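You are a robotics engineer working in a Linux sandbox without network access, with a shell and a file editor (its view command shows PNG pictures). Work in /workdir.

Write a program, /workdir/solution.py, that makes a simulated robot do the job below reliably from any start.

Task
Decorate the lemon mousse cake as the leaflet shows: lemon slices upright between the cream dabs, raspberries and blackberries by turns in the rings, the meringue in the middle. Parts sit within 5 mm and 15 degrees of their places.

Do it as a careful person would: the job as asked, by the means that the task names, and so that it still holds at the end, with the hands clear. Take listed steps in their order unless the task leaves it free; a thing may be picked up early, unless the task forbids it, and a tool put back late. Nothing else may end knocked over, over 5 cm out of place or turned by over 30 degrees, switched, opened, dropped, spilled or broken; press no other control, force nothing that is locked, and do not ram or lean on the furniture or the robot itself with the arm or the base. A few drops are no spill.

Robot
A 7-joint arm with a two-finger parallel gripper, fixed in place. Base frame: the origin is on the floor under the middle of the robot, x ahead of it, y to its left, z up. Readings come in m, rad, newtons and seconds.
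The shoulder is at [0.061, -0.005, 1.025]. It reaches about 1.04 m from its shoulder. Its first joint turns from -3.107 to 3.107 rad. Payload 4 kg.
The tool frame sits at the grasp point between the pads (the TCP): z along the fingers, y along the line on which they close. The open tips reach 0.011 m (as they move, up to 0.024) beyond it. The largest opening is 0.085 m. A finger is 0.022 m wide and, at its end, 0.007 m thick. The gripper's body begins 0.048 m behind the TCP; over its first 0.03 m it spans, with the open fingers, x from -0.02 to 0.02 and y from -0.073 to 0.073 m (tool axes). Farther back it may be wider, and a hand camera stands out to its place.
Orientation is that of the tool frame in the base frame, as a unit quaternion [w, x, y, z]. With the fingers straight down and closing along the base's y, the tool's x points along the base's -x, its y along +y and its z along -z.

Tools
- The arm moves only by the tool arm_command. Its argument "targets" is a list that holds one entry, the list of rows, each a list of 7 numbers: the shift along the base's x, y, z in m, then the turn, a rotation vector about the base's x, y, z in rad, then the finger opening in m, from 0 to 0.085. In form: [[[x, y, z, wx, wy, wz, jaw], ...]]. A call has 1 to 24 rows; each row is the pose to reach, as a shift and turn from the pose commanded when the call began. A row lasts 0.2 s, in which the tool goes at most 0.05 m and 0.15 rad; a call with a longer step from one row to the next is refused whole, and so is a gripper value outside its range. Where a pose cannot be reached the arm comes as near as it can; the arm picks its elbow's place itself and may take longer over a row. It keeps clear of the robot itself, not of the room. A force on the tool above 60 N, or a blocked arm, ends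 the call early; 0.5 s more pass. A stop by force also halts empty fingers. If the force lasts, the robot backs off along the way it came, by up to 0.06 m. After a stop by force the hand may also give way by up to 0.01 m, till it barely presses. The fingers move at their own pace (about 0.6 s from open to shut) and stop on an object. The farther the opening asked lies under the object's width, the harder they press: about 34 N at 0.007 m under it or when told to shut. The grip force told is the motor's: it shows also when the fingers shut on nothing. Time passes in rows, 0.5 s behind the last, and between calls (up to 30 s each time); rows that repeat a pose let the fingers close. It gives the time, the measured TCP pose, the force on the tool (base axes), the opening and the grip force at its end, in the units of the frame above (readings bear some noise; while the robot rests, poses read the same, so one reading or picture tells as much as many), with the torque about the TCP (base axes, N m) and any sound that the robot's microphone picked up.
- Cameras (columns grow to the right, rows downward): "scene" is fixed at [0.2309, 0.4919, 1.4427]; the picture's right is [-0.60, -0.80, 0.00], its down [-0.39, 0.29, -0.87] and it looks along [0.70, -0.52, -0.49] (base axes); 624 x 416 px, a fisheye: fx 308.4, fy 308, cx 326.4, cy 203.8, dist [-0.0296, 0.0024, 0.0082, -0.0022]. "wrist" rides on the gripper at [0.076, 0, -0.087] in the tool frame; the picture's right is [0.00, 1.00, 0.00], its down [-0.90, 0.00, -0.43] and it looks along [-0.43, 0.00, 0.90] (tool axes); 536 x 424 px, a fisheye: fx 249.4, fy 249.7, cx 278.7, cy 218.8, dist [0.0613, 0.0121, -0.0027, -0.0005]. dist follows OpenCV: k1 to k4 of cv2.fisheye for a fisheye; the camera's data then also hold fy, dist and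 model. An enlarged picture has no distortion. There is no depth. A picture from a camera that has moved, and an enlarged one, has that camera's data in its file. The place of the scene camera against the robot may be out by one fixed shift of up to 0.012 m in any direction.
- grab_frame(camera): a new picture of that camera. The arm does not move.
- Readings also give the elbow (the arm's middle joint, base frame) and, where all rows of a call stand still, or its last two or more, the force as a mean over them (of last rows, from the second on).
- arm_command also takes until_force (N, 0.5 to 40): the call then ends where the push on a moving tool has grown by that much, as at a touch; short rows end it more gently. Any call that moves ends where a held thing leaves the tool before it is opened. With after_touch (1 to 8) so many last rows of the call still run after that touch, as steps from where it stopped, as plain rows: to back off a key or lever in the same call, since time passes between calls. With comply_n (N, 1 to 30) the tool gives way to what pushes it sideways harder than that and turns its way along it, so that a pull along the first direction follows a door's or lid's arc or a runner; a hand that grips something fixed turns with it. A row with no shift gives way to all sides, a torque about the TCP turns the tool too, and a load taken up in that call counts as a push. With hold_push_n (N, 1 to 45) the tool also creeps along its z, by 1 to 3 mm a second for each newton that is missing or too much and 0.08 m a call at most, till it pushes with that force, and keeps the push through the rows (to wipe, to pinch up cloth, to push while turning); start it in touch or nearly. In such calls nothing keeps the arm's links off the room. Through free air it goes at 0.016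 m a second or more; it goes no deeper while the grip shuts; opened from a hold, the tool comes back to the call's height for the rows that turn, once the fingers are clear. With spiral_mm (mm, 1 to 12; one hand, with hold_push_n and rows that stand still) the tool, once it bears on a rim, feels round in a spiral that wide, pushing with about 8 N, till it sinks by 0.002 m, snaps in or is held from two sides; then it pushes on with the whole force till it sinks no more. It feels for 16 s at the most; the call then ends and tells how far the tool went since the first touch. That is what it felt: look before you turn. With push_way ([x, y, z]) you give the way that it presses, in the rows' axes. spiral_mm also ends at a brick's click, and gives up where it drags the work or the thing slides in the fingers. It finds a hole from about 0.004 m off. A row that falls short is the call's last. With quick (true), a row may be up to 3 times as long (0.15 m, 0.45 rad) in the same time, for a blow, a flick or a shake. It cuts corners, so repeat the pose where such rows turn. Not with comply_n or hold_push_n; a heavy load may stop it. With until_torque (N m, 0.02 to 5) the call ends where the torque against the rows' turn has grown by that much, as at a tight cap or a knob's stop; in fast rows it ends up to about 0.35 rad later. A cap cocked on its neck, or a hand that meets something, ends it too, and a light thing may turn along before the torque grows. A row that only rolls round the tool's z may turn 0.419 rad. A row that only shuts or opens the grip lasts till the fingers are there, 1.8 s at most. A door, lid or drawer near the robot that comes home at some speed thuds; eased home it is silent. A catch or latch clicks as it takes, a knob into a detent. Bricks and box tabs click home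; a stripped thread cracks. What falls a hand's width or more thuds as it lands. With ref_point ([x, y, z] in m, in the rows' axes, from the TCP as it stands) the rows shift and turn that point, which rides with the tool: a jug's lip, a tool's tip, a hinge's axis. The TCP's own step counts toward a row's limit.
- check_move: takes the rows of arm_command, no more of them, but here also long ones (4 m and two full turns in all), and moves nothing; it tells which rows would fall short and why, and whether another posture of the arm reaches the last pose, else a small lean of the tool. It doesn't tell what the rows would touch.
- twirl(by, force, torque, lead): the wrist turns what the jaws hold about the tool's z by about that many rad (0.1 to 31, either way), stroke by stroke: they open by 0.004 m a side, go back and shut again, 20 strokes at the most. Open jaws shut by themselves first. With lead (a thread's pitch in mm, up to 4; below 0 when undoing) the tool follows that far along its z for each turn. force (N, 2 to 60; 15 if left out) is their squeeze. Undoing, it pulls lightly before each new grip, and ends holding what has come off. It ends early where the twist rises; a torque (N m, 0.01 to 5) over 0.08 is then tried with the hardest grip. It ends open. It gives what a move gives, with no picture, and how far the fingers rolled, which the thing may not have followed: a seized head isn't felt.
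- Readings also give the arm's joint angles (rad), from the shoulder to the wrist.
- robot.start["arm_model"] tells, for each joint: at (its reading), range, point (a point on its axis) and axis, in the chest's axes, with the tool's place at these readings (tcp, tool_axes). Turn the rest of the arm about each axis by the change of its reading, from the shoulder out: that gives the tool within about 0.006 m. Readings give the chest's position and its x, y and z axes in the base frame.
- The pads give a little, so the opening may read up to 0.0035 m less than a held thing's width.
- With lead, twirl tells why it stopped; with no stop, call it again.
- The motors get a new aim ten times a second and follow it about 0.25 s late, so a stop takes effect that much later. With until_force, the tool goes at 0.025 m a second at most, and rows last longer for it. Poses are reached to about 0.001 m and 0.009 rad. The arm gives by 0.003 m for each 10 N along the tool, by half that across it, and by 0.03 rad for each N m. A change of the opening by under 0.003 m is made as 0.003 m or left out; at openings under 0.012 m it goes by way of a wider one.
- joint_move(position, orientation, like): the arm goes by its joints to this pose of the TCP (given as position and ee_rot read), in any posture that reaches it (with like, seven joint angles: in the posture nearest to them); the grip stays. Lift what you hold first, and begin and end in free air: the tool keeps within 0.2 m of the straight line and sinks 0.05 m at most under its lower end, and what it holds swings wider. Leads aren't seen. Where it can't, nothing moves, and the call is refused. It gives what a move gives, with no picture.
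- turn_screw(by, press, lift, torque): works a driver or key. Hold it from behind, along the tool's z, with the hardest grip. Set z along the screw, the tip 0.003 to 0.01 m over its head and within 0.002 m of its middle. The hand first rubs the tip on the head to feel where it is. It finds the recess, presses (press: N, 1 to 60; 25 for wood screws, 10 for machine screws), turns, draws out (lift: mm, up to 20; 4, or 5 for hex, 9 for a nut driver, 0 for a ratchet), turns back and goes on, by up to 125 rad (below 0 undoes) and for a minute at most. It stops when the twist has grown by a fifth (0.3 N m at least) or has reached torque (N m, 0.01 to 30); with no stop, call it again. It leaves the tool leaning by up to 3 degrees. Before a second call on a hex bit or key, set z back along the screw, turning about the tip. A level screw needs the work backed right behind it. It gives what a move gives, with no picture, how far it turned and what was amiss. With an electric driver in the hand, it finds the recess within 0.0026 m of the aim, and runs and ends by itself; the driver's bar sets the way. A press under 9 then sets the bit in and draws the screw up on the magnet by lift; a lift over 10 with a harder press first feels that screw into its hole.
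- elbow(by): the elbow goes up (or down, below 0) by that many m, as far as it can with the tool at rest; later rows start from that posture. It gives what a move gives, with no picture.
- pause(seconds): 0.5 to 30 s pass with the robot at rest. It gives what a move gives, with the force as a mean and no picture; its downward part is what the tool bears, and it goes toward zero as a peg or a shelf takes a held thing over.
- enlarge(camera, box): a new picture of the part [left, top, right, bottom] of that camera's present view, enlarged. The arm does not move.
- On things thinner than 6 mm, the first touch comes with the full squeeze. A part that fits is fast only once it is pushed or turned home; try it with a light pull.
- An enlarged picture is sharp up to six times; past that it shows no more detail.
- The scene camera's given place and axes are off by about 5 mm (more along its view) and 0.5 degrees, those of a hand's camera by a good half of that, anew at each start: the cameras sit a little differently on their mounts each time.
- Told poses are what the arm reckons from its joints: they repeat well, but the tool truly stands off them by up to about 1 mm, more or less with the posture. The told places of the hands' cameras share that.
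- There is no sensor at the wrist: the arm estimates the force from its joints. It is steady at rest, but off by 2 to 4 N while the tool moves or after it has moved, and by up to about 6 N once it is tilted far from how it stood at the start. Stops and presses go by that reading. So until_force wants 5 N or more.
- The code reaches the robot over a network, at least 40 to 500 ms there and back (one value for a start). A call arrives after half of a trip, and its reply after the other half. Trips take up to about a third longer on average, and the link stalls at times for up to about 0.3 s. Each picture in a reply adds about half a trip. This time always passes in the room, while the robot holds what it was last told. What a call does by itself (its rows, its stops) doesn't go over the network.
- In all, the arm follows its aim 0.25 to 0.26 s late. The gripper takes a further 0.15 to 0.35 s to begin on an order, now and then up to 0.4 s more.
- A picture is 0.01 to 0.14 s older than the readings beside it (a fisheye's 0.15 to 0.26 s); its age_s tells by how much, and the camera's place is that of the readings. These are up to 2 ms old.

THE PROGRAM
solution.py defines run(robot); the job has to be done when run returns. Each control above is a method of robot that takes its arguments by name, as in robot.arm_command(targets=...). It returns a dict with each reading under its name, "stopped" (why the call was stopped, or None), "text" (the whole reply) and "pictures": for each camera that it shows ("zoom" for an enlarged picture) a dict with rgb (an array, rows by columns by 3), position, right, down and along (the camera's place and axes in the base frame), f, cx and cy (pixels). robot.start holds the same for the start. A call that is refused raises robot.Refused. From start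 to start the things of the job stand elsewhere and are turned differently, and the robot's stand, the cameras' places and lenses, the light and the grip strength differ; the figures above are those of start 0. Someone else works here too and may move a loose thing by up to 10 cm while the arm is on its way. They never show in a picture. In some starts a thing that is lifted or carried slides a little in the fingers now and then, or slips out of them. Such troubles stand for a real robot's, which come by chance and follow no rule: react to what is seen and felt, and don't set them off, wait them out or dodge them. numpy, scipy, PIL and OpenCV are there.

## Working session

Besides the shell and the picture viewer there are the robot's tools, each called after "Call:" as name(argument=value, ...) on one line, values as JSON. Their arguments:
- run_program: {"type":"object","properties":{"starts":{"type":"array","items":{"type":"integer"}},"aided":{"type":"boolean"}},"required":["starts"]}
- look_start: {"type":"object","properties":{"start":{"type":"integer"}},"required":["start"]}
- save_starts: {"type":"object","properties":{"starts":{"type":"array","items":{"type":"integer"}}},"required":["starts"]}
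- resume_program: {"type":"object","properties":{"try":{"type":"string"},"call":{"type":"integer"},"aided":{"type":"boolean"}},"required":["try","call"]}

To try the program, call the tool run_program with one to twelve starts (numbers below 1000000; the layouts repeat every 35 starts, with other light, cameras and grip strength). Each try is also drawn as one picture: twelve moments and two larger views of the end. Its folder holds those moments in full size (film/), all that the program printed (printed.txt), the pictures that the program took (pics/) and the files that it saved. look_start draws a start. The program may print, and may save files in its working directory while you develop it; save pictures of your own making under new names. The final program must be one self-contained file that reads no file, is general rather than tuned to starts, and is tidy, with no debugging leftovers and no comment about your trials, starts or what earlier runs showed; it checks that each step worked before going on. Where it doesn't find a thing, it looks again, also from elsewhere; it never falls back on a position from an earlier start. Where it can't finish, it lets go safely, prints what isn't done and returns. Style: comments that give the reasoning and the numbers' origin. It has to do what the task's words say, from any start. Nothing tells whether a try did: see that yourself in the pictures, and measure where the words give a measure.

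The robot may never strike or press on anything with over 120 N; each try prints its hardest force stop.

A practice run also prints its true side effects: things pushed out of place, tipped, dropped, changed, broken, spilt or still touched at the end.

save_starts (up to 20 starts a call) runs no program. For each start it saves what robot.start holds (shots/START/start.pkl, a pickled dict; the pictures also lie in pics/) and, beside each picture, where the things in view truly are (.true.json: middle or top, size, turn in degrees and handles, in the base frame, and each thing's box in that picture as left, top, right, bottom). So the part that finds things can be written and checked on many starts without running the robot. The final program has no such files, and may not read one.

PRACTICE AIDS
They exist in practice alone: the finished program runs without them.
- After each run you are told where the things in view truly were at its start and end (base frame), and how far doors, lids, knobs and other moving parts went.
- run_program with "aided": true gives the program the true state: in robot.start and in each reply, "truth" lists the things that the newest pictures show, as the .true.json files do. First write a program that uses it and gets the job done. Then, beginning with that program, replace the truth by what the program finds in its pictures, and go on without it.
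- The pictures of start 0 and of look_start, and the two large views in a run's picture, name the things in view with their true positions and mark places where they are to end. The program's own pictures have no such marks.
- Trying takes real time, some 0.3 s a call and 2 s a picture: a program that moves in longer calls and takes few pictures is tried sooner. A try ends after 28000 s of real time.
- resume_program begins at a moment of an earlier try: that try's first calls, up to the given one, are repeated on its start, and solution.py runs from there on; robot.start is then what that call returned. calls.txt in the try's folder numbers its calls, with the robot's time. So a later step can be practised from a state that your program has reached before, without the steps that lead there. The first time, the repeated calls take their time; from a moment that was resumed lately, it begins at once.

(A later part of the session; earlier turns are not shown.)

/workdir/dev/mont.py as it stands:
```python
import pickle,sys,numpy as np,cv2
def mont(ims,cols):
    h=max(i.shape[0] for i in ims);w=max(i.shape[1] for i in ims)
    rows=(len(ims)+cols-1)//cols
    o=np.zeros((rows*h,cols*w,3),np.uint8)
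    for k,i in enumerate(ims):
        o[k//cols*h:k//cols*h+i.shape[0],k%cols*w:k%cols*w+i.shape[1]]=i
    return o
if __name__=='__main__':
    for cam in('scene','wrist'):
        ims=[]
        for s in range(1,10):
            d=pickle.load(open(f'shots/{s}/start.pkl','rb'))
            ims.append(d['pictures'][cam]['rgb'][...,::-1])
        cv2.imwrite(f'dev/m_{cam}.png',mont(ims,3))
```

```bash
cd /workdir/dev && cat src/30_view.py src/40_edges.py src/50_cake.py
```

```text
# ------------------------------------------------------------------ pictures

class View:
    """One picture of the hand camera, with the geometry to measure in it."""

    def __init__(self, picture, camera, opening):
        self.rgb = np.asarray(picture["rgb"], np.float32)
        self.camera, self.opening = camera, opening
        self.told = Pose(np.array(picture["position"], float), Rotation.from_matrix(
            np.column_stack([picture[k] for k in ("right", "down", "along")])).as_matrix())
        self.focal = np.array([picture["f"], picture.get("fy", picture["f"])], float)
        self.centre = np.array([picture["cx"], picture["cy"]]) - 0.5  # told from the corner
        self.size = np.array(self.rgb.shape[1::-1])
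        self.bend = None
        if picture.get("model") == "fisheye":
            theta = np.linspace(0, 1.6, 801)
            self.bend = theta, theta * np.polyval([*picture["dist"][::-1], 1], theta ** 2)

    @property
    def tool(self):
        return self.told * self.camera.told_mount.inverse()

    @property
    def eye(self):
        return self.tool * self.camera.mount

    def project(self, points):
        v = self.eye.inverse()(points)
        if self.bend is None:
            return v[..., :2] / np.maximum(v[..., 2:], 1e-3) * self.focal + self.centre
        off = np.maximum(np.linalg.norm(v[..., :2], axis=-1, keepdims=True), 1e-9)
        radius = np.interp(np.arctan2(off, v[..., 2:]), *self.bend)
        return v[..., :2] / off * radius * self.focal + self.centre

    def rays(self, pixels):
        v = (pixels - self.centre) / self.focal
        radius = np.maximum(np.linalg.norm(v, axis=-1, keepdims=True), 1e-9)
        theta = np.arctan(radius) if self.bend is None else np.interp(radius, *self.bend[::-1])
        return np.concatenate([v / radius * np.sin(theta), np.cos(theta)], -1) @ self.eye.R.T

    def on_level(self, pixels, z):
        """Where the pixels' rays come down to height z."""
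        rays = self.rays(pixels)
        return self.eye.p + rays * (z - self.eye.p[2]) / np.minimum(rays[..., 2:], -1e-3)

    def scale(self, point):
        """Pixels for each metre at that point."""
        step = 0.001 * self.eye.R[:, 0]
        return np.linalg.norm(self.project(point + step) - self.project(point)) / 0.001

    @staticmethod
    def sample(image, pixels):
        """The image's values at these pixels, 0 outside it."""
        grid = np.asarray(pixels, np.float32)
        rows = grid.reshape(-1, *grid.shape[-2:]) if grid.ndim > 1 else grid.reshape(1, 1, 2)
        values = cv2.remap(image, rows, None, cv2.INTER_LINEAR)
        return values.reshape(grid.shape[:-1] + image.shape[2:])

    @cached_property
    def free(self):
        """1 where the picture shows the room: not the hand, not the fisheye's black corners."""
        mask = np.ones(self.rgb.shape[:2], np.uint8)
        for box in hand_boxes(self.opening)[:9]:
            pixels = self.project(self.tool(box_points(*box)))
            cv2.fillConvexPoly(mask, cv2.convexHull(np.int32(pixels.round())), 0)
        if self.bend is not None:
            v, u = np.indices(mask.shape)
            mask[np.hypot(u - self.centre[0], v - self.centre[1]) > 1.12 * self.focal[0]] = 0
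        return cv2.erode(mask, np.ones((5, 5)), borderValue=0).astype(np.float32)

    def shows(self, points):
        return self.sample(self.free, self.project(points)) > 0.99

    @cached_property
    def log(self):
        """Logarithms of red, green and blue: their differences hardly change with the light."""
        return np.log(cv2.GaussianBlur(self.rgb, (0, 0), 0.7) / self.camera.white + 8)

    @cached_property
    def yellow(self):
        """About 0.8 on glaze and rind, 0.3 on wood, 0.1 on cream, 0 on white things."""
        return 1 - np.exp(np.minimum(self.log[..., 2] - self.log[..., 1], 0))

    @cached_property
    def warm(self):
        """Red over blue: about 0.5 on wood and on the meringue, 0 on white things."""
        return self.log[..., 0] - self.log[..., 2]

    @cached_property
    def purple(self):
        """Lack of green: 0.4 and more on both kinds of berry, about 0 or less on all else."""
        return (self.log[..., 0] + self.log[..., 2]) / 2 - self.log[..., 1]


class Camera:
    """The hand camera. Its true mount differs from the told one and is measured at the start."""

    def __init__(self, robot, arm):
        self.robot, self.arm = robot, arm
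        self.readings = []
        self.white = np.ones(3, np.float32)
        self.lens = self.view(robot.start["pictures"]["wrist"])
        self.mount = self.told_mount

    def view(self, picture):
        view = View(picture, self, self.arm.width)
        # The tool's pose is read with more noise than the camera's, so their relation is averaged.
        self.readings.append(self.arm.pose.inverse() * view.told)
        self.told_mount = Pose(np.mean([m.p for m in self.readings], 0), Rotation.from_matrix(
            np.array([m.R for m in self.readings])).mean().as_matrix())
        return view

    def frame(self):
        return self.view(self.robot.grab_frame(camera="wrist")["pictures"]["wrist"])

    def zoom(self, point, radius):
        """An enlarged picture of what lies within radius of the point."""
        lens = self.lens
        lens.told = self.arm.pose * self.told_mount
        pixels = lens.project(point + radius * np.vstack([lens.eye.R.T[:2], -lens.eye.R.T[:2]]))
        half = min(np.ptp(pixels, axis=0).max(), lens.size.min()) / 2
        middle = np.clip(lens.project(point), half, lens.size - half)
        box = [int(v) for v in (*(middle - half), *(middle + half))]
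        return self.view(self.robot.enlarge(camera="wrist", box=box)["pictures"]["zoom"])


# ------------------------------------------------------------------ fitting outlines

def hull_outline(view, points, spacing):
    """Points along the outline of a convex body in this view, and their outward normals."""
    order = cv2.convexHull(np.float32(view.project(points)), returnPoints=False)[:, 0]
    corners = points[np.r_[order, order[0]]]
    pixels = view.project(corners)
    run = np.r_[0, np.cumsum(np.linalg.norm(np.diff(pixels, axis=0), axis=1))]
    step = spacing * view.scale(points.mean(0))
    at = np.arange(step / 2, run[-1], step)
    side = np.searchsorted(run, at) - 1
    along = corners[side + 1] - corners[side]
    outline = corners[side] + along * ((at - run[side]) / np.diff(run)[side])[:, None]
    normals = unit(np.cross(along, outline - view.eye.p))
    outward = np.sign(np.sum(normals * (outline - points.mean(0)), 1))
    return outline, normals * outward[:, None]


def tube_outline(view, middle, radius, thickness, count, side):
    """The outer (side 1) or inner (side -1) outline of a level ring of round section."""
    spokes = level(around(count))
    line = middle + radius * spokes
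    normals = side * unit(np.cross(line - view.eye.p, np.cross(UP, spokes)))
    return line + thickness * normals, normals


def find_edges(view, image, points, normals, reach):
    """Along each normal: how far off the image falls most steeply, and by how much.

    In an image of several channels a change of any sign counts.
    """
    pixel = 1 / view.scale(points.mean(0))
    reach = max(reach, 2 * pixel)
    step = max(pixel / 2, reach / 16)
    blur = max(1.2 * pixel, reach / 8) / step
    count = int(reach / step + 2 * blur)
    offsets = np.arange(-count, count + 1) * step
    pixels = view.project(points[:, None] + offsets[:, None] * normals[:, None])
    slope = ndimage.gaussian_filter1d(view.sample(image, pixels), blur, 1, 1, mode="nearest")
    slope = -slope if image.ndim == 2 else np.linalg.norm(slope, axis=2)
    # Of two like edges the nearer one wins.
    best = np.argmax((slope * (1 - 0.4 * (offsets / offsets[-1]) ** 2))[:, 1:-1], 1) + 1
    before, peak, after = (slope[np.arange(len(best)), best + k] for k in (-1, 0, 1))
    shift = np.clip((before - after) / np.minimum(2 * (before - 2 * peak + after), -1e-9), -1, 1)
    return offsets[best] + step * shift, peak * blur * np.sqrt(2 * np.pi)


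def lever_rows(points, normals, origin):
    """How far each point goes along its normal for a shift and a turn about origin."""
    return np.hstack([normals, np.cross(points - origin, normals)])


def robust_step(rows, offsets, weights, noise, freedom):
    """Least squares that lose interest in offsets far beyond noise.

    freedom is how far each unknown is expected to be off; 0 holds it fixed.
    """
    scaled, step = rows * freedom, np.zeros(rows.shape[1])
    for width in (8, 4, 2, 1, 1, 1):
        w = weights / (1 + ((offsets - scaled @ step) / (width * noise)) ** 2) ** 2 / noise ** 2
        step = np.linalg.solve(scaled.T * w @ scaled + np.eye(len(step)), scaled.T * w @ offsets)
    return step * freedom


# ------------------------------------------------------------------ the cake

# The cake's frame has its origin in the middle of the glaze and its x along a slice's slot.
# The sizes were measured in hand-camera pictures from several sides.
CAKE_RADIUS, CAKE_HEIGHT, PLATE_RADIUS = 0.100, 0.078, 0.1165
RING_ORBIT, RING_RADIUS, CENTRE_RING_RADIUS, CREAM_RADIUS = 0.076, 0.0144, 0.0204, 0.0033
SLOT_ORBIT, DAB_HEIGHT = 0.067, 0.010
RINGS = ([(np.zeros(3), CENTRE_RING_RADIUS)]
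         + [(RING_ORBIT * level(a + np.pi / 6), RING_RADIUS) for a in around(6)])


def cake_edges(view, cake, reach):
    """The glaze's edges at the rim and the cream rings: points, normals, offsets, weights."""
    parts = [tube_outline(view, cake(-0.0013 * UP), CAKE_RADIUS, 0, 120, 1)]
    for middle, radius in RINGS:
        for side in (1, -1):
            points, normals = tube_outline(view, cake(middle + 0.0027 * UP), radius,
                                           CREAM_RADIUS, 36, side)
            parts.append((points, -normals))
    points, normals = map(np.vstack, zip(*parts))
    shown = view.shows(points)
    if shown.sum() < 60:
        raise Trouble("the cake is not in view")
    points, normals = points[shown], normals[shown]
    offsets, fall = find_edges(view, view.yellow, points, normals, reach)
    return points, normals, offsets, 1.0 * (fall > 0.15)


def fit_cake(view, cake, reaches=(0.006, 0.004, 0.002, 0.002), rise=0.0):
    """The cake's pose near this guess, or None. Its height may change by about rise."""
    noise = 0.0003 + 0.3 / view.scale(cake.p)
    try:
        for reach in reaches:
            points, normals, offsets, weights = cake_edges(view, cake, reach)
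            cake = cake.nudged(robust_step(lever_rows(points, normals, cake.p), offsets, weights,
                                           noise, np.array([0.01, 0.01, rise, 0, 0, 0.1])))
        _, _, offsets, weights = cake_edges(view, cake, 0.003)
    except Trouble:
        return None
    # Glare and the parts on the cake hide up to half of the edges; a wrong pose meets a fifth.
    fit_cake.quality = np.mean(weights * (np.abs(offsets) < 2 * noise))
    return cake if fit_cake.quality > 0.4 else None


def circle_through(points):
    """Middle and radius of the circle on which most of these points lie."""
    def circle(some):
        x, y, c = np.linalg.lstsq(np.c_[2 * some, np.ones(len(some))], np.sum(some ** 2, 1))[0]
        return np.array([x, y]), np.sqrt(max(c + x * x + y * y, 1e-9))

    def near(middle, radius):
        return np.abs(np.linalg.norm(points - middle, axis=1) - radius) < 0.012 * np.ptp(points)

    points, random = points - (mean := points.mean(0)), np.random.default_rng(0)
    on = max((near(*circle(random.choice(points, 3))) for _ in range(150)), key=np.sum)
    middle, radius = circle(points[on])
    return middle + mean, radius


def find_cake(view):
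    """A big yellow disc with the pattern of cream rings; its size tells how far down it is."""
    for threshold in (0.55, 0.65, 0.45):
        mask = np.uint8((view.yellow > threshold) * view.free)
        contours = cv2.findContours(mask, cv2.RETR_EXTERNAL, cv2.CHAIN_APPROX_NONE)[0]
        for contour in sorted((c for c in contours if len(c) > 150), key=len, reverse=True)[:3]:
            rim = view.on_level(contour[:, 0], view.eye.p[2] - 1) - view.eye.p
            middle, radius = circle_through(rim[:, :2])
            top = view.eye.p + np.r_[middle, -1] * CAKE_RADIUS / radius
            if not 0.12 < view.eye.p[2] - top[2] < 0.6:
                continue
            spokes = level(around(24))
            cream = np.vstack([m + r * spokes + 0.004 * UP for m, r in RINGS[1:]])
            glaze = np.vstack([m + 0.4 * r * spokes for m, r in RINGS[1:]])

            def contrast(cake):
                return (view.sample(view.yellow, view.project(cake(glaze))).sum()
                        - view.sample(view.yellow, view.project(cake(cream))).sum())

            guess = max((Pose(top, turn(yaw * UP)) for yaw in around(40) / 6), key=contrast)
            cake = fit_cake(view, guess, rise=0.01)
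            if cake is not None:
                return cake
    return None


def fingertip_edges(view, reach):
    """The outlines of the two pads: 22 mm wide, 7 mm thick, their corners rounded by 5 mm."""
    tip, arc = tip_depth(view.opening), np.linspace(0, np.pi / 2, 7)
    corner = np.c_[0.006 + 0.005 * np.cos(arc), tip - 0.005 + 0.005 * np.sin(arc)]
    face = np.vstack([corner, [0.011, tip - 0.037]])
    face = np.vstack([face, face * [-1, 1]])
    parts = []
    for side in (1, -1):
        pad = np.vstack([np.insert(face, 1, side * (view.opening / 2 + y), 1)
                         for y in (0.0002, 0.0072)])
        points, normals = hull_outline(view, view.tool(pad), 0.001)
        # Only towards the gap and the tip is there no finger behind the pad.
        clear = ((side * normals @ view.tool.R[:, 1] < 0.3)
                 & (view.tool.inverse()(points)[:, 2] > tip - 0.022))
        parts.append((points[clear], normals[clear]))
    points, normals = map(np.vstack, zip(*parts))
    offsets, change = find_edges(view, view.log, points, normals, reach)
    return points, normals, offsets, 1.0 * (change > 0.2)


def calibrate(camera, cake, cake_views, finger_view):
    """Fits the camera's mount and the cake together, and returns the cake.

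    The cake, seen from several sides, tells how the camera is turned. The fingertips tell
    where it sits, to a quarter of a millimetre. The mount is told to about 3 mm and 0.3 degrees.
    """
    freedom = np.array([0.01, 0.01, 0.01, 0, 0, 0.1] + [0.004] * 3 + [0.006] * 3)
    stages = [(reach, cake_views) for reach in (0.008, 0.005, 0.003, 0.002)]
    stages += [(reach, cake_views + [finger_view]) for reach in (0.002, 0.002, 0.0015)]
    for reach, views in stages:
        rows, offsets, weights = [], [], []
        for view in views:
            on_hand = view is finger_view
            points, normals, offset, weight = (fingertip_edges(view, reach) if on_hand
                                               else cake_edges(view, cake, reach))
            by_eye = -lever_rows(points, normals, view.eye.p)
            rows.append(np.hstack([lever_rows(points, normals, cake.p) * (not on_hand),
                                   by_eye[:, :3] @ view.tool.R, by_eye[:, 3:] @ view.tool.R]))
            offsets.append(offset)
            # The pads' edges are some ten times truer than those of piped cream.
            weights.append(weight * (100 if on_hand else 1))
        step = robust_step(np.vstack(rows), np.concatenate(offsets), np.concatenate(weights),
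                           0.0004, freedom)
        cake, camera.mount = cake.nudged(step[:6]), camera.mount.nudged(step[6:])
    # The top of the cream rings is as good as white, which gives the colour cast.
    tops = cake(np.vstack([m + r * level(around(24)) + 0.006 * UP for m, r in RINGS]))
    cream = np.median(np.vstack([view.sample(view.rgb, view.project(tops))[view.shows(tops)]
                                 for view in cake_views]), 0)
    camera.white = cream / cream.mean()
    return cake
```

```bash
cd /workdir/dev && cat src/60_parts.py src/70_table.py harness.py lib.py
```

```text
# ------------------------------------------------------------------ the parts

def turned_body(*profile):
    """Points on a round body from (height, radius) pairs in mm."""
    return np.vstack([r * level(around(24)) + h * UP for h, r in profile]) / 1000


def half_disc(radius, thickness):
    arc = np.linspace(0, np.pi, 25)
    return np.vstack([np.c_[radius * np.cos(arc), np.full(25, y), radius * np.sin(arc)]
                      for y in (-thickness / 2, thickness / 2)])


@dataclass(eq=False)
class Kind:
    """A kind of part. Its frame has the origin in the middle of its foot and z upwards."""
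    name: str
    body: np.ndarray  # points whose hull is its outline
    waist: float      # the height on its axis at which the pads should bear
    bites: tuple      # how far the tips may reach past the waist, best first
    wide: float       # the opening to go round it
    near: float       # the opening just clear of it
    holds: tuple      # the openings to ask for, in turn, until it is felt

    @property
    def middle(self):
        return 0.45 * self.body[:, 2].max() * UP


BERRY = turned_body((30, 8.3), (80, 9), (200, 9.6), (350, 9.8), (500, 9.6), (650, 9), (800, 7.7),
                    (920, 5.4), (990, 3.7))  # heights in thousandths of the whole
BERRY_HOLDS = (0.0195, 0.0194, 0.0193, 0.0193, 0.0192, 0.0192, 0.0191, 0.0191, 0.0190, 0.0190)
MERINGUE = Kind("meringue", turned_body((0, 14.6), (3, 15.2), (9, 15.2), (20, 8.5), (32, 0.5)),
                0.008, (0.0015, 0.0005), 0.042, 0.0335,
                (0.0298, 0.0296, 0.0295, 0.0294, 0.0293, 0.0292, 0.0290, 0.0288))
SLICE = Kind("lemon slice", half_disc(0.025, 0.005), 0.019, (0.005, 0.003), 0.016, 0.016,
             (0.0046, 0.0046, 0.0044, 0.0042, 0.0042))
RASPBERRY = Kind("raspberry", BERRY * [1, 1, 0.021], 0.008, (0.002, 0.001, 0.0),
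                 0.030, 0.0226, BERRY_HOLDS)
BLACKBERRY = Kind("blackberry", BERRY * [1, 1, 0.025], 0.009, (0.002, 0.001, 0.0),
                  0.030, 0.0226, BERRY_HOLDS)


@dataclass(eq=False)
class Part:
    kind: Kind
    pose: Pose

    @property
    def middle(self):
        return self.pose(self.kind.middle)

    @property
    def axis(self):
        return self.pose.R[:, 2]

    @property
    def tilt(self):
        return angle_between(self.axis, UP)

    @property
    def points(self):
        return self.pose(self.kind.body)

    def moved(self, by):
        return Part(self.kind, by * self.pose)


def colour_mask(view, kind):
    """The pixels that have this kind's colour."""
    if kind is SLICE:
        return view.yellow > 0.38
    if kind is MERINGUE:
        return (view.warm > 0.18) & (view.purple < 0.05) & (view.yellow < 0.5)
    red = (view.purple > 0.18) & (view.warm > 0.6)
    if kind is RASPBERRY:
        return red
    # A blackberry's shaded side is hardly purple, so being dark counts too.
    green = view.log[..., 1]
    dark = np.clip(np.median(green[view.free > 0]) - green, 0, 1.6)
    return (view.purple + 0.05 * dark > 0.11) & ~ndimage.binary_dilation(red, iterations=3)


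def blobs(view, mask, near, bridge, least):
    """The mask's patches as arrays of pixels. Sizes are in m, as they show at the point near."""
    scale = view.scale(near)
    mask = np.uint8(mask * view.free)
    speck = max(1, int(0.0012 * scale))
    mask = cv2.morphologyEx(mask, cv2.MORPH_OPEN, np.ones((speck, speck)))
    joined = cv2.distanceTransform(1 - mask, cv2.DIST_L2, 3) <= bridge / 2 * scale
    count, labels = cv2.connectedComponents(np.uint8(joined))
    v, u = np.nonzero(mask)
    patches = (np.c_[u, v][labels[v, u] == k] for k in range(1, count))
    return [patch for patch in patches if len(patch) > (least * scale) ** 2]


def tangent_planes(view, pixels):
    """Planes through the camera that touch a patch all round, as rows of normal and distance.

    Where the hand or the picture's border cuts the patch there is no plane.
    """
    corners = cv2.convexHull(pixels.astype(np.int32))[:, 0]
    rays = view.rays(corners)
    middle = unit(rays.mean(0))
    right = unit(np.cross(view.eye.R[:, 1], middle))
    ways = level(around(32)) @ np.array([right, np.cross(middle, right), middle])
    reach = rays / (rays @ middle)[:, None] @ ways.T
    normals = unit(ways - reach.max(0)[:, None] * middle)
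    whole = view.sample(cv2.erode(view.free, np.ones((5, 5))), corners[reach.argmax(0)]) > 0.99
    return np.c_[normals, normals @ view.eye.p][whole]


def patch_planes(view, part):
    """The tangent planes of the patch of the part's colour that lies where the part is thought."""
    # A highlight may cut a slice's rind in two, some 10 mm apart; the next slice is 26 mm off.
    bridge = 0.015 if part.kind is SLICE else 0.002
    expected = view.project(part.middle)
    patches = blobs(view, colour_mask(view, part.kind), part.middle, bridge, 0.008)
    patch = min(patches, key=lambda p: np.linalg.norm(p.mean(0) - expected), default=None)
    if patch is None or np.linalg.norm(patch.mean(0) - expected) > 0.025 * view.scale(part.middle):
        raise Trouble(f"the {part.kind.name} is not where it was")
    return tangent_planes(view, patch)


def edge_planes(view, part, reach):
    """Tangent planes from the changes of colour near the part's expected outline."""
    points, normals = hull_outline(view, part.points, 0.002)
    # Brightness counts little, or the part's shadow would be taken for the part.
    colour = np.dstack([view.warm, view.yellow, 0.25 * view.log[..., 1]])
    offsets, change = find_edges(view, colour, points, normals, reach)
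    planes = np.c_[normals, np.sum(points * normals, 1) + offsets]
    return planes[view.shows(points) & (change > 0.05)]


def plane_offsets(planes, part):
    """For each plane: the part's point nearest to it, and how far outside that it lies."""
    points = part.points
    touching = points[np.argmax(points @ planes[:, :3].T, 0)]
    return touching, planes[:, 3] - np.sum(touching * planes[:, :3], 1)


def fit_planes(planes, part, shift, twist):
    """The part moved into the planes, and the typical misfit. shift and twist are its freedom."""
    for _ in range(5):
        touching, offsets = plane_offsets(planes, part)
        # The last unknown is by how much the patches are too big or too small all round.
        rows = np.c_[lever_rows(touching, planes[:, :3], part.pose.p), np.ones(len(planes))]
        step = robust_step(rows, offsets, 1.0, 0.0006, np.r_[shift, twist, 0.0001])
        part = Part(part.kind, part.pose.nudged(step[:6]))
    offsets = plane_offsets(planes, part)[1] - step[6]
    return part, np.sqrt(np.mean(np.minimum(offsets ** 2, 0.002 ** 2)))


def tilted(tilt, way):
    """A part's axes when it is tipped by tilt about its x, which points towards heading way."""
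    return turn(way * UP) @ turn(tilt * level(0.0))


@lru_cache
def attitudes():
    return np.array([tilted(tilt, way) for tilt in np.radians(np.arange(0, 131, 10))
                     for way in around(36)])


def search_planes(planes, kind):
    """The pose, of all that the part may have, that fits the planes best, and its misfit."""
    normals = planes[:, :3]
    rest = planes[:, 3] - np.array([(normals @ R @ kind.body.T).max(1) for R in attitudes()])
    places = rest @ np.linalg.pinv(normals).T
    misfit = np.abs(rest - places @ normals.T).mean(1)
    return min((fit_planes(planes, Part(kind, Pose(places[k], attitudes()[k])),
                           [0.01] * 3, [0.2] * 3) for k in np.argsort(misfit)[:40:4]),
               key=lambda fit: fit[1])


# ------------------------------------------------------------------ the table

BOARD, RACK = (0.190, 0.110), (0.190, 0.080)
SHELF = 0.008  # the board's top and the floor of the rack's pockets, over the table
CELL = 0.003


def disc(diameter):
    cells = int(diameter / CELL) | 1
    return cv2.getStructuringElement(cv2.MORPH_ELLIPSE, (cells, cells))


def slab(pose, size, grow=0.0):
    """The corners of a board or rack whose frame lies in the middle of its underside."""
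    x, y = size[0] / 2 + grow, size[1] / 2 + grow
    return pose(np.array([[a, b, z] for z in (0, SHELF)
                          for a, b in ((x, y), (-x, y), (-x, -y), (x, -y))]))


class TablePlan:
    """A picture redrawn as a plan of the table top round the cake, its cells sorted by colour."""

    def __init__(self, view, cake):
        self.view, self.z = view, cake.p[2] - CAKE_HEIGHT
        ticks = np.arange(-220, 221) * CELL
        x, y = np.meshgrid(cake.p[0] + ticks, cake.p[1] + ticks)
        self.points = np.dstack([x, y, np.full_like(x, self.z)])
        pixels = view.project(self.points + SHELF / 2 * UP)
        spokes = level(around(36))
        self.cake = self.behind(cake(np.vstack([(PLATE_RADIUS + 0.005) * spokes - 0.068 * UP,
                                                (CAKE_RADIUS + 0.003) * spokes,
                                                0.092 * spokes + 0.025 * UP])))
        seen = (view.sample(view.free, pixels) > 0.99) & ~self.cake
        warm, yellow, purple, light = (view.sample(image, pixels) for image in (
            view.warm, view.yellow, view.purple, view.log[..., 1].copy()))
        # Most of what lies round the cake is bare wood. The floor is wood too, but far darker.
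        bare = seen & (gap(self.points, cake.p) < 0.4) & (warm > 0.2)
        if not bare.any():
            raise Trouble("the table is not in view")
        plain = seen & (light > np.median(light[bare]) - 0.6) & (purple < 0.1)
        self.white = plain & (warm < 0.35 * np.median(warm[bare]))
        self.yellow = seen & (yellow > 0.45)
        self.wood = plain & ~self.white & ~self.yellow

    def cells(self, points):
        return np.int32(np.round((points - self.points[0, 0])[..., :2] / CELL))

    def behind(self, points):
        """The cells that a convex body covers in the picture."""
        mask = np.zeros(self.points.shape[:2], np.uint8)
        shadow = self.view.on_level(self.view.project(points), self.z + SHELF / 2)
        return cv2.fillConvexPoly(mask, cv2.convexHull(self.cells(shadow)), 1) > 0

    def find_slab(self, size):
        """A rectangle of this size that is white within and wood without, on all four sides."""
        signed = np.float32(self.white) - self.wood
        middle = (len(signed) // 2,) * 2
        best, pose = 0.3, None
        for yaw in around(72)[:36]:
            spin = cv2.getRotationMatrix2D(middle, np.degrees(yaw), 1)
            turned = cv2.warpAffine(signed, spin, signed.shape)
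            sides = []
            for axis, across, along in ((1, *size), (0, *size[::-1])):
                window = (3, int(along / CELL))
                band = cv2.blur(turned, window if axis else window[::-1])
                for sign in (1, -1):
                    inner, outer = (sign * round(across / 2 / CELL + k) for k in (-2.5, 2.5))
                    sides.append((np.roll(band, inner, axis) - np.roll(band, outer, axis)) / 2)
            _, score, _, cell = cv2.minMaxLoc(np.min(sides, 0) + 0.1 * (np.mean(sides, 0) - 1))
            if score > best:
                cell = cv2.invertAffineTransform(spin) @ [*cell, 1]
                best, pose = score, Pose(self.points[0, 0] + [*cell * CELL, 0], turn(yaw * UP))
        for reach in (0.008, 0.005, 0.003) if pose else ():
            points, normals = hull_outline(self.view, slab(pose, size), 0.004)
            offsets, fall = find_edges(self.view, -self.view.warm, points, normals, reach)
            pose = pose.nudged(robust_step(
                lever_rows(points, normals, pose.p), offsets, self.view.shows(points) * (fall > 0.1),
                0.001, np.array([0.01, 0.01, 0, 0, 0, 0.1])))
        return pose

    def find_leaflet(self, taken, shoulder):
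        """The two ends of the leaflet's foot: a big white sheet with yellow pictures on it."""
        sheet = cv2.morphologyEx(np.uint8((self.white | self.yellow) & ~taken), cv2.MORPH_CLOSE,
                                 disc(0.015))
        count, labels = cv2.connectedComponents(cv2.morphologyEx(sheet, cv2.MORPH_OPEN, disc(0.02)))
        white, yellow = (np.bincount(labels[mask], minlength=count) * CELL ** 2
                         for mask in (self.white, self.yellow))
        prints = np.minimum(white / 4, yellow)[1:]
        if count < 2 or prints.max() < 0.002:
            return None
        hull = cv2.convexHull(np.int32(np.argwhere(labels == 1 + prints.argmax())[:, ::-1]))
        u, v = cv2.approxPolyDP(hull, 0.012 / CELL, True)[:, 0].T
        corners = self.points[v, u]
        sides = [(a, b) for a, b in zip(corners, np.roll(corners, 1, 0)) if gap(a, b) > 0.2]
        return min(sides, key=lambda side: gap(np.mean(side, 0), shoulder), default=None)

    def open_top(self, taken):
        """The cells where parts may lie: the wood and all that it surrounds, such as the board."""
        top = cv2.morphologyEx(np.uint8(self.wood | taken), cv2.MORPH_OPEN, disc(0.02))
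        labels = cv2.connectedComponents(top)[1]
        top = np.uint8(labels == labels[len(labels) // 2, len(labels) // 2])
        return cv2.morphologyEx(top, cv2.MORPH_CLOSE, disc(0.05)) > 0


class World:
    """What is known of the things on the table."""

    def __init__(self, cake, shoulder):
        self.cake, self.shoulder = cake, shoulder
        self.board = self.rack = self.leaflet = None
        self.loose = []    # parts not yet placed
        self.placed = {}   # place -> its part, in the cake's frame
        self.spots = np.zeros((0, 3))  # bare table to set a part down on

    @property
    def table(self):
        return self.cake.p[2] - CAKE_HEIGHT

    def track_cake(self, view):
        """Follows the cake in this view; tells whether it was seen."""
        cake = fit_cake(view, self.cake)
        if cake is None or gap(cake.p, self.cake.p) > 0.003:
            found = find_cake(view)
            if found is None or abs(found.p[2] - self.cake.p[2]) > 0.01:
                return False
            # The cake looks the same every 60 degrees: take it to have turned the least.
            yaw = wrap(6 * (heading(found.R[:, 0]) - heading(self.cake.R[:, 0]))) / 6
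            cake = Pose(np.r_[found.p[:2], self.cake.p[2]], turn(yaw * UP) @ self.cake.R)
        self.cake = cake
        return True

    def read_table(self, view):
        """Takes the board, the rack and the leaflet from this view; returns the loose parts."""
        plan = TablePlan(view, self.cake)
        self.board = plan.find_slab(BOARD) or self.board
        self.rack = plan.find_slab(RACK) or self.rack
        taken = plan.cake.copy()
        for pose, size in ((self.board, BOARD), (self.rack, RACK)):
            if pose:
                taken |= plan.behind(slab(pose, size, 0.006))
        self.leaflet = plan.find_leaflet(taken, self.shoulder) or self.leaflet
        top = plan.open_top(taken)
        bare = cv2.erode(np.uint8(plan.wood & top & ~taken), disc(0.08))[::7, ::7]
        spots = plan.points[::7, ::7][bare > 0]

        parts = []
        for kind in (MERINGUE, SLICE, RASPBERRY, BLACKBERRY):
            mask = colour_mask(view, kind)
            if kind is MERINGUE:
                mask = mask & self.board_top(view)
            least, rise = {MERINGUE: (0.015, 0.016), SLICE: (0.006, 0.024)}.get(kind, (0.008, 0.014))
            for patch in blobs(view, mask, plan.points[220, 220], 0, least / 2):
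                middle = view.on_level(patch.mean(0), self.table + rise)
                u, v = np.clip(plan.cells(view.on_level(patch.mean(0), plan.z)), 0, len(top) - 1)
                size = np.sqrt(len(patch)) / view.scale(middle)
                if top[v, u] and not plan.cake[v, u] and size > least and (kind is SLICE or size < 0.045):
                    parts.append(Part(kind, Pose(middle - kind.middle, np.eye(3))))
        return parts, spots

    def board_top(self, view):
        """The pixels that show the board's top, less a rim of 3 mm."""
        mask = np.zeros(view.free.shape, np.uint8)
        if self.board:
            corners = slab(self.board, BOARD, -0.003)[4:]
            rim = np.linspace(corners, np.roll(corners, 1, 0), 8)[::-1].swapaxes(0, 1)
            cv2.fillPoly(mask, [np.int32(view.project(rim.reshape(-1, 3)).round())], 1)
        return mask > 0

    def blocks(self, near, but=None):
        """All that the hand must miss near a point, as upright blocks with rounded corners.

        A row holds x, y, heading, half length, half width, rounding and the top's height.
        """
        cake, table = self.cake, self.table
        rows = [(*cake.p[:2], 0, 0, 0, CAKE_RADIUS, cake.p[2]),
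                (*cake.p[:2], 0, 0, 0, PLATE_RADIUS, table + 0.014)]
        for middle, radius in RINGS:
            rows.append((*cake(middle)[:2], 0, 0, 0, radius + CREAM_RADIUS, cake.p[2] + 0.006))
        for way in around(6) + heading(cake.R[:, 0]):  # two rows of dabs, 19 mm apart
            rows.append((*(cake.p + SLOT_ORBIT * level(way))[:2], way, 0.012, 0.010, 0.005,
                         cake.p[2] + DAB_HEIGHT))
        for pose, size, height in ((self.board, BOARD, SHELF), (self.rack, RACK, 2 * SHELF)):
            if pose:
                rows.append((*pose.p[:2], heading(pose.R[:, 0]), size[0] / 2, size[1] / 2, 0,
                             table + height))
        if self.leaflet:  # 0.42 m wide, it leans back by 1 in 2 up to 0.27 m: here a flight of steps
            a, b = self.leaflet
            back = np.cross(UP, unit(b - a))
            back *= np.sign(back @ (a - self.shoulder))
            for front in np.arange(0, 0.13, 0.02):
                rows.append((*((a + b) / 2 + back * (front + 0.2) / 2)[:2], heading(b - a),
                             max(0.42 - gap(a, b) / 2, 0.21), (0.2 - front) / 2, 0.003,
                             table + 2 * front + 0.04))
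        for part in self.loose + [part.moved(cake) for part in self.placed.values()]:
            if but is None or gap(part.middle, but.middle) > 0.008:
                top, middle = part.points[:, 2].max(), part.middle
                if part.kind is SLICE and part.tilt < 0.5:
                    rows.append((*middle[:2], heading(part.pose.R[:, 0]), 0.022, 0, 0.003, top))
                else:
                    rows.append((*middle[:2], 0, 0, 0, gap(part.points, middle).max(), top))
        rows = np.array(rows)
        return rows[gap(rows[:, :2], near[:2]) - np.hypot(rows[:, 3], rows[:, 4]) - rows[:, 5] < 0.3]

    def clearance(self, points, blocks):
        """The least distance from the points to the blocks and the table, up to 30 mm."""
        least = min(points[:, 2].min() - self.table, 0.03)
        for x, y, way, length, width, rounding, top in blocks:
            low = points[points[:, 2] < top + least]
            if len(low):
                dx, dy = low[:, 0] - x, low[:, 1] - y
                u = np.abs(dx * np.cos(way) + dy * np.sin(way)) - length
                v = np.abs(dy * np.cos(way) - dx * np.sin(way)) - width
                out = np.hypot(np.maximum(u, 0), np.maximum(v, 0)) - rounding
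                over = low[:, 2] - top
                least = min(least, np.min(np.hypot(np.maximum(out, 0), np.maximum(over, 0))
                                          + np.minimum(np.maximum(out, over), 0)))
        return least

    def settled(self, part):
        """The part let down or raised to the top that it is within 3 mm of, if there is one."""
        lowest = part.pose.p[2] if part.tilt < 0.01 else part.points[:, 2].min()
        rise = min((z - lowest for z in (self.table, self.table + SHELF, self.cake.p[2])), key=abs)
        return Part(part.kind, part.pose.shifted(rise * UP)) if abs(rise) < 0.003 else part



# ---- development harness (never part of the final file)
import pickle as _pk, time as _time, traceback as _tb
_LOG = []; _OUT = []
def say(*a):
    _OUT.append('[%s %.0f] ' % (_Rec.n, _Rec.clock) + ' '.join(str(np.round(x, 4)) if isinstance(x, (np.ndarray, float)) else str(x) for x in a))
class _Rec:
    n = 0; clock = 0; tag = ''; truth = {}
    def __init__(s, r):
        s._r = r; s.start = r.start; s.Refused = r.Refused
        _LOG.append(dict(call='start', n=0, reply={k: v for k, v in r.start.items()}))
    def __getattr__(s, name):
        f = getattr(s._r, name)
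        def g(**kw):
            r = f(**kw); _Rec.n += 1; _Rec.clock = r.get('clock', _Rec.clock)
            if r.get('truth') is not None: _Rec.truth = r['truth']
            rr = dict(r)
            if rr.get('pictures'):
                rr['pictures'] = {k: {a: b for a, b in v.items() if a != 'rgb'} for k, v in r['pictures'].items()}
            _LOG.append(dict(call=name, n=_Rec.n, kw=kw, reply=rr, tag=_Rec.tag))
            return r
        return g
_main = run
def run(robot):
    try: _main(_Rec(robot))
    except Exception: say(_tb.format_exc()); print(_tb.format_exc()[-600:])
    finally:
        _pk.dump(_LOG, open('log.pkl', 'wb')); open('out.txt', 'w').write('\n'.join(_OUT) + '\n')
import glob, pickle, os, sys
import numpy as np, cv2
_src=''.join(open(f).read() for f in sorted(glob.glob('/workdir/dev/src/*.py')))
open('/workdir/dev/_core.py','w').write(_src)
sys.path.insert(0,'/workdir/dev')
from _core import *
import _core
from mont import mont
np.set_printoptions(precision=4,suppress=True,linewidth=170)
class Fake:
    Refused=Exception
def load(run,tag=None):
    L=pickle.load(open(f'/workdir/runs/{run}/log.pkl','rb'))
    r=Fake(); r.start=L[0]['reply']; arm=Arm(r); cam=Camera(r,arm); V=[]
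    files=iter(sorted((f for f in glob.glob(f'/workdir/runs/{run}/pics/*.png') if not os.path.basename(f).startswith('000')),key=lambda f:int(os.path.basename(f).split('_')[0])))
    for e in L[1:]:
        rep=e['reply']
        if 'grip_width' in rep: arm.read(rep)
        for k,p in (rep.get('pictures') or {}).items():
            f=next(files,None)
            if f is None or tag and not e['tag'].startswith(tag): continue
            p=dict(p); p['rgb']=cv2.imread(f)[...,::-1]
            v=cam.view(p); v.tag=e['tag']; v.truth=rep.get('truth'); v.n=e['n']; v.run=run; v.file=f; v.armpose=arm.pose; V.append(v)
    return cam,V
def bgr(v): return np.ascontiguousarray(v.rgb[...,::-1]).astype(np.uint8)
def show(ims,cols,f=1.0,out='/workdir/dev/a.png'):
    m=mont(ims,cols); cv2.imwrite(out,cv2.resize(m,None,fx=f,fy=f,interpolation=cv2.INTER_AREA))
def dots(im,px,c=(0,0,255),r=1):
    for p in np.reshape(px,(-1,2)):
        if np.all(np.abs(p)<5000): cv2.circle(im,tuple(np.int32(np.round(p*16))),r*16,c,-1,cv2.LINE_AA,4)
    return im
def thing(v,name): return [t for t in v.truth if name in t['name']]
def old(run,kind='fisheye'):
    L=pickle.load(open(f'/workdir/runs/{run}/log.pkl','rb'))
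    r=Fake(); r.start=pickle.load(open('/workdir/shots/0/start.pkl','rb')); arm=Arm(r); cam=Camera(r,arm); V=[]
    for e in L:
        if (e['pic'].get('model')=='fisheye')==(kind=='fisheye'):
            v=View(e['pic'],cam,e['w']); v.truth=e['truth']; v.run=run; V.append(v)
    return cam,V
def ready(run):
    cam,V=load(run); C=[v for v in V if v.tag=='cake']; T=[v for v in V if v.tag=='tips'][1]
    cake=calibrate(cam,find_cake(V[0]),C[1:3],T)
    for v in V:
        for k in('log','yellow','warm','purple','free'): v.__dict__.pop(k,None)
    return cam,V,cake
def jet(x,a,b): return cv2.applyColorMap(np.uint8(np.clip((x-a)*255/(b-a),0,255)),cv2.COLORMAP_JET)
```

```bash
cd /workdir/dev && cat collect.py t_t.py tab.py t_s.py; python tab.py 2>&1 | head -60; ls ../runs ../shots | head -80; cat ../shots/0/pics/*scene*.true.json | head -c 3500
```

```text
def run(robot):
    arm=Arm(robot); cam=Camera(robot,arm)
    def look(eye,psi,pitches=(0.45,0.3,0.15,0)):
        best=None
        for pt in pitches:
            R=tool_axes(psi,pt); pose=Pose(eye-R@cam.mount.p,R); s=arm.strain(pose)+0.3*abs(pt-0.45)
            if np.isfinite(s) and (best is None or s<best[0]): best=(s,pose)
        if best is None: say('no pose',eye); return False
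        try: arm.follow(arm.path(best[1],0.92))
        except Trouble as e: say(e)
        say('miss',np.array(arm.miss(best[1])),'model',np.array(arm.joints(best[1])),_LOG[-1]['reply']['joint angles'])
        return True
    _Rec.tag='survey'
    look(0.58*level(0.65)+1.2*UP,0.65,(0.3,)); cam.frame(); th=_Rec.truth
    _Rec.tag='tips'; cam.zoom(arm.pose(np.array([0.005,0,0.005])),0.06)
    C=np.array([t for t in th if 'mousse' in t['name']][0]['centre']); C[2]=0.818; az=heading(C-arm.shoulder)
    _Rec.tag='survey2'; look(C-0.03*level(az)+0.38*UP,az,(0.3,0.4,0.2)); cam.frame(); th=_Rec.truth
    C=np.array([t for t in th if 'mousse' in t['name']][0]['centre']); C[2]=0.818
    for dpsi,off,h,pts in((0,0,0.24,(0.45,0.3)),(1.4,0.03,0.24,(0.3,0.15,0.45)),(-1.4,0.03,0.24,(0.3,0.15,0.45)),(0,0.03,0.33,(0.3,0.45)),(-0.5,-0.07,0.22,(0.6,0.45))):
        if look(C+off*level(az+dpsi)+h*UP,az+dpsi,pts):
            _Rec.tag='cake'; cam.zoom(C,0.115)
            if dpsi==0 and off==0:
                _Rec.tag='cakeframe'; cam.frame()
                _Rec.tag='tips'; cam.zoom(arm.pose(np.array([0.005,0,0.005])),0.06)
                for w in(0.042,0.02,0.005):
                    arm.jaws(w); cam.zoom(arm.pose(np.array([0.005,0,0.012])),0.04)
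                arm.jaws(OPEN)
    ns=0
    for t in th:
        P=np.array(t['centre']); n=t['name']
        if n=='lemon slice':
            ns+=1
            if ns not in(1,5): continue
        elif not(n.endswith('berry') or 'meringue' in n): continue
        a=heading(P-arm.shoulder); away=unit((P-C)*[1,1,0])
        for k,off in enumerate((-0.02*level(a),0.11*unit(away-level(a)))):
            if look(P*[1,1,0]+off+1.02*UP,a):
                _Rec.tag='part %s %d %s'%(n,k,list(P)); cam.zoom(P,0.075)
                if k==1 and ns==0: _Rec.tag='partframe'; cam.frame()
from lib import *
import time
ims=[]
def test(cam,v,cake,name):
    w=World(cake,np.array([.06,0,1.025])); t0=time.time(); parts,spots=w.read_table(v); t0=time.time()-t0
    im=bgr(v); dots(im,v.project(spots),(255,0,0),1)
    for p in parts: dots(im,v.project(p.middle),{MERINGUE:(0,255,0),SLICE:(255,0,255),RASPBERRY:(255,255,0),BLACKBERRY:(0,255,255)}[p.kind],2)
    for pose,size in((w.board,BOARD),(w.rack,RACK)):
        if pose: dots(im,v.project(slab(pose,size)[4:]),(0,0,255),2)
    if w.leaflet: dots(im,v.project(np.linspace(*w.leaflet,20)),(0,0,255),2)
    e=[]
    for k in(MERINGUE,SLICE,RASPBERRY,BLACKBERRY):
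        T=[np.array(t['centre']) for t in thing(v,k.name) if 'rack' not in t['name']]; F=[p.middle for p in parts if p.kind is k]
        e.append('%s %d/%d %s'%(k.name[:5],len(F),len(T),[int(1e3*min([gap(f,t) for t in T],default=9)) for f in F]))
    print(name,'%.2fs'%t0,*e,'leaf',w.leaflet and round(gap(*w.leaflet),2)); ims.append(im[:330])
for r in ['012_start0','012_start17','012_start23','012_start25']:
    cam,V,cake=ready(r)
    for v in V:
        if v.tag in('survey','survey2','partframe'): test(cam,v,cake,r+v.tag)
for r in sorted(glob.glob('/workdir/runs/009*')):
    cam,V=old(os.path.basename(r)); v=V[0]; cake=find_cake(v)
    tops = cake(np.vstack([m + r_ * level(around(24)) + 0.006 * UP for m, r_ in RINGS])); u=old(os.path.basename(r),'zoom')[1][2]
    cr=np.median(u.sample(u.rgb,u.project(tops))[u.shows(tops)],0); cam.white=cr/cr.mean()
    for k in('log','yellow','warm','purple'): v.__dict__.pop(k,None)
    test(cam,v,cake,r[-10:])
show(ims[-14:-8]+ims[-8:][:6],3,.95)
import json,pickle,numpy as np
for s in range(35):
    th={}
    for c in('scene','wrist'):
        for t in json.load(open(f'shots/{s}/pics/000_{c}.true.json'))['things']:
            th[(t['name'],tuple(t['centre']))]=t
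    d=pickle.load(open(f'shots/{s}/start.pkl','rb'))
    th=list(th.values())
    cake=[t for t in th if 'cake' in t['name']]
    sl=[t for t in th if 'slice' in t['name']]
    be=[t for t in th if 'berry' in t['name']]
    ot=[t for t in th if t not in cake+sl+be]
    print(s,'tcp',np.round(d['position'],2),'cake',[(t['centre'],t['yaw'],t['size'][0]) for t in cake],'sl',len(sl),np.round(np.mean([t['centre'] for t in sl],0),3) if sl else '',sl[0]['yaw'] if sl else '',[(t['name'][:4],t['centre']) for t in ot])
    print('     ',' '.join(f"{t['name'][0]}({t['centre'][0]:.2f},{t['centre'][1]:.2f},{t['centre'][2]:.3f},{t['tilt']})" for t in be))
from lib import *
import time
for r in ['012_start0','012_start17','012_start23','012_start25']:
    cam,V,cake=ready(r); P=[v for v in V if v.tag.startswith('part ') and 'mering' not in v.tag]
    for a,b in zip(P[::2],P[1::2]):
        kind=RASPBERRY if 'rasp' in a.tag else BLACKBERRY if 'black' in a.tag else SLICE
        c=np.array(eval(a.tag[a.tag.index('['):])); t=min([t for t in thing(a,kind.name)],key=lambda t:gap(np.array(t['centre']),c))
        pl=[]
        for v in(a,b):
            B=blobs(v,colour_mask(v,kind),c,.015 if kind is SLICE else .002,.008); B=min(B,key=lambda p:np.linalg.norm(p.mean(0)-v.project(c))); pl.append(tangent_planes(v,B))
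        pl=np.vstack(pl); t0=time.time(); p,m=search_planes(pl,kind); t0=time.time()-t0
        u,mu=fit_planes(pl,Part(kind,Pose(p.middle-kind.middle,turn(heading(p.pose.R[:,0])*UP))),[.01]*3,[0,0,.2])
        H=kind.body[:,2].max()
        print(kind.name[:5],t['tilt'],t['yaw'],'tilt %.0f head %.0f m %.2f upright %.2f'%(np.degrees(p.tilt),np.degrees(heading(p.pose.R[:,0] if kind is SLICE else p.axis)),m*1e3,mu*1e3),np.round((p.pose(H/2*UP)-c)*1e3,1),'low %.1f %.1f'%(1e3*(p.points[:,2].min()-cake.p[2]+.078),1e3*(u.pose.p[2]-cake.p[2]+.078)),'%.2f'%t0)
Traceback (most recent call last):
  File "/workdir/dev/tab.py", line 5, in <module>
    for t in json.load(open(f'shots/{s}/pics/000_{c}.true.json'))['things']:
                       ~~~~^^^^^^^^^^^^^^^^^^^^^^^^^^^^^^^^^^^^^
FileNotFoundError: [Errno 2] No such file or directory: 'shots/0/pics/000_scene.true.json'
../runs:
002_start1
004_start3
005_start0
006_start0
007_start0
008_start5
009_start1
009_start10
009_start2
009_start4
009_start6
009_start7
009_start8
009_start9
010_start10
010_start2
011_start1
011_start2
011_start41
011_start9
012_start0
012_start17
012_start23
012_start25

../shots:
0
1
10
11
12
13
14
15
16
17
18
19
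2
20
21
22
23
24
25
26
27
28
29
3
30
31
32
33
34
4
5
6
7
8
9
{"time_s": 0.0, "things": [{"name": "lemon mousse cake", "centre": [0.505, 0.387, 0.784], "size": [0.233, 0.233, 0.088], "yaw": -46.0, "tilt": 0, "foot_top_z": [0.74, 0.828], "box": [232, 353, 343, 451]}, {"name": "lemon slice", "centre": [0.375, 0.536, 0.76], "size": [0.05, 0.005, 0.025], "yaw": -154.0, "tilt": 0, "foot_top_z": [0.748, 0.773], "box": [254, 474, 276, 487]}, {"name": "lemon slice", "centre": [0.361, 0.564, 0.76], "size": [0.05, 0.005, 0.025], "yaw": -154.0, "tilt": 0, "foot_top_z": [0.748, 0.773], "box": [245, 484, 269, 498]}, {"name": "lemon slice", "centre": [0.347, 0.592, 0.76], "size": [0.05, 0.005, 0.025], "yaw": -154.0, "tilt": 0, "foot_top_z": [0.748, 0.773], "box": [237, 494, 261, 509]}, {"name": "lemon slice", "centre": [0.333, 0.62, 0.76], "size": [0.05, 0.005, 0.025], "yaw": -154.0, "tilt": 0, "foot_top_z": [0.748, 0.773], "box": [229, 504, 253, 520]}, {"name": "lemon slice", "centre": [0.32, 0.648, 0.76], "size": [0.05, 0.005, 0.025], "yaw": -154.0, "tilt": 0, "foot_top_z": [0.748, 0.773], "box": [221, 514, 245, 530]}, {"name": "lemon slice", "centre": [0.306, 0.675, 0.76], "size": [0.05, 0.005, 0.025], "yaw": -154.0, "tilt": 0, "foot_top_z": [0.748, 0.773], "box": [212, 524, 233, 537]}, {"name": "raspberry", "centre": [0.59, 0.274, 0.749], "size": [0.02, 0.02, 0.021], "yaw": -100.0, "tilt": 122, "foot_top_z": [0.732, 0.767], "box": [305, 356, 313, 363]}, {"name": "blackberry", "centre": [0.763, 0.095, 0.75], "size": [0.02, 0.02, 0.025], "yaw": -134.0, "tilt": 90, "foot_top_z": [0.736, 0.764]}, {"name": "raspberry", "centre": [0.684, 0.079, 0.751], "size": [0.02, 0.02, 0.021], "yaw": -63.0, "tilt": 0, "foot_top_z": [0.74, 0.761]}, {"name": "blackberry", "centre": [0.521, 0.175, 0.753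], "size": [0.02, 0.02, 0.025], "yaw": -17.0, "tilt": 0, "foot_top_z": [0.74, 0.765], "box": [352, 354, 360, 363]}, {"name": "blackberry", "centre": [0.661, 0.223, 0.761], "size": [0.02, 0.02, 0.025], "yaw": 16.0, "tilt": 0, "foot_top_z": [0.748, 0.773], "box": [306, 328, 314, 337]}, {"name": "toasted meringue", "centre": [0.733, 0.175, 0.764], "size": [0.031, 0.031, 0.032], "yaw": 135.0, "tilt": 0, "foot_top_z": [0.748, 0.78], "box": [303, 304, 315, 315]}]}
```

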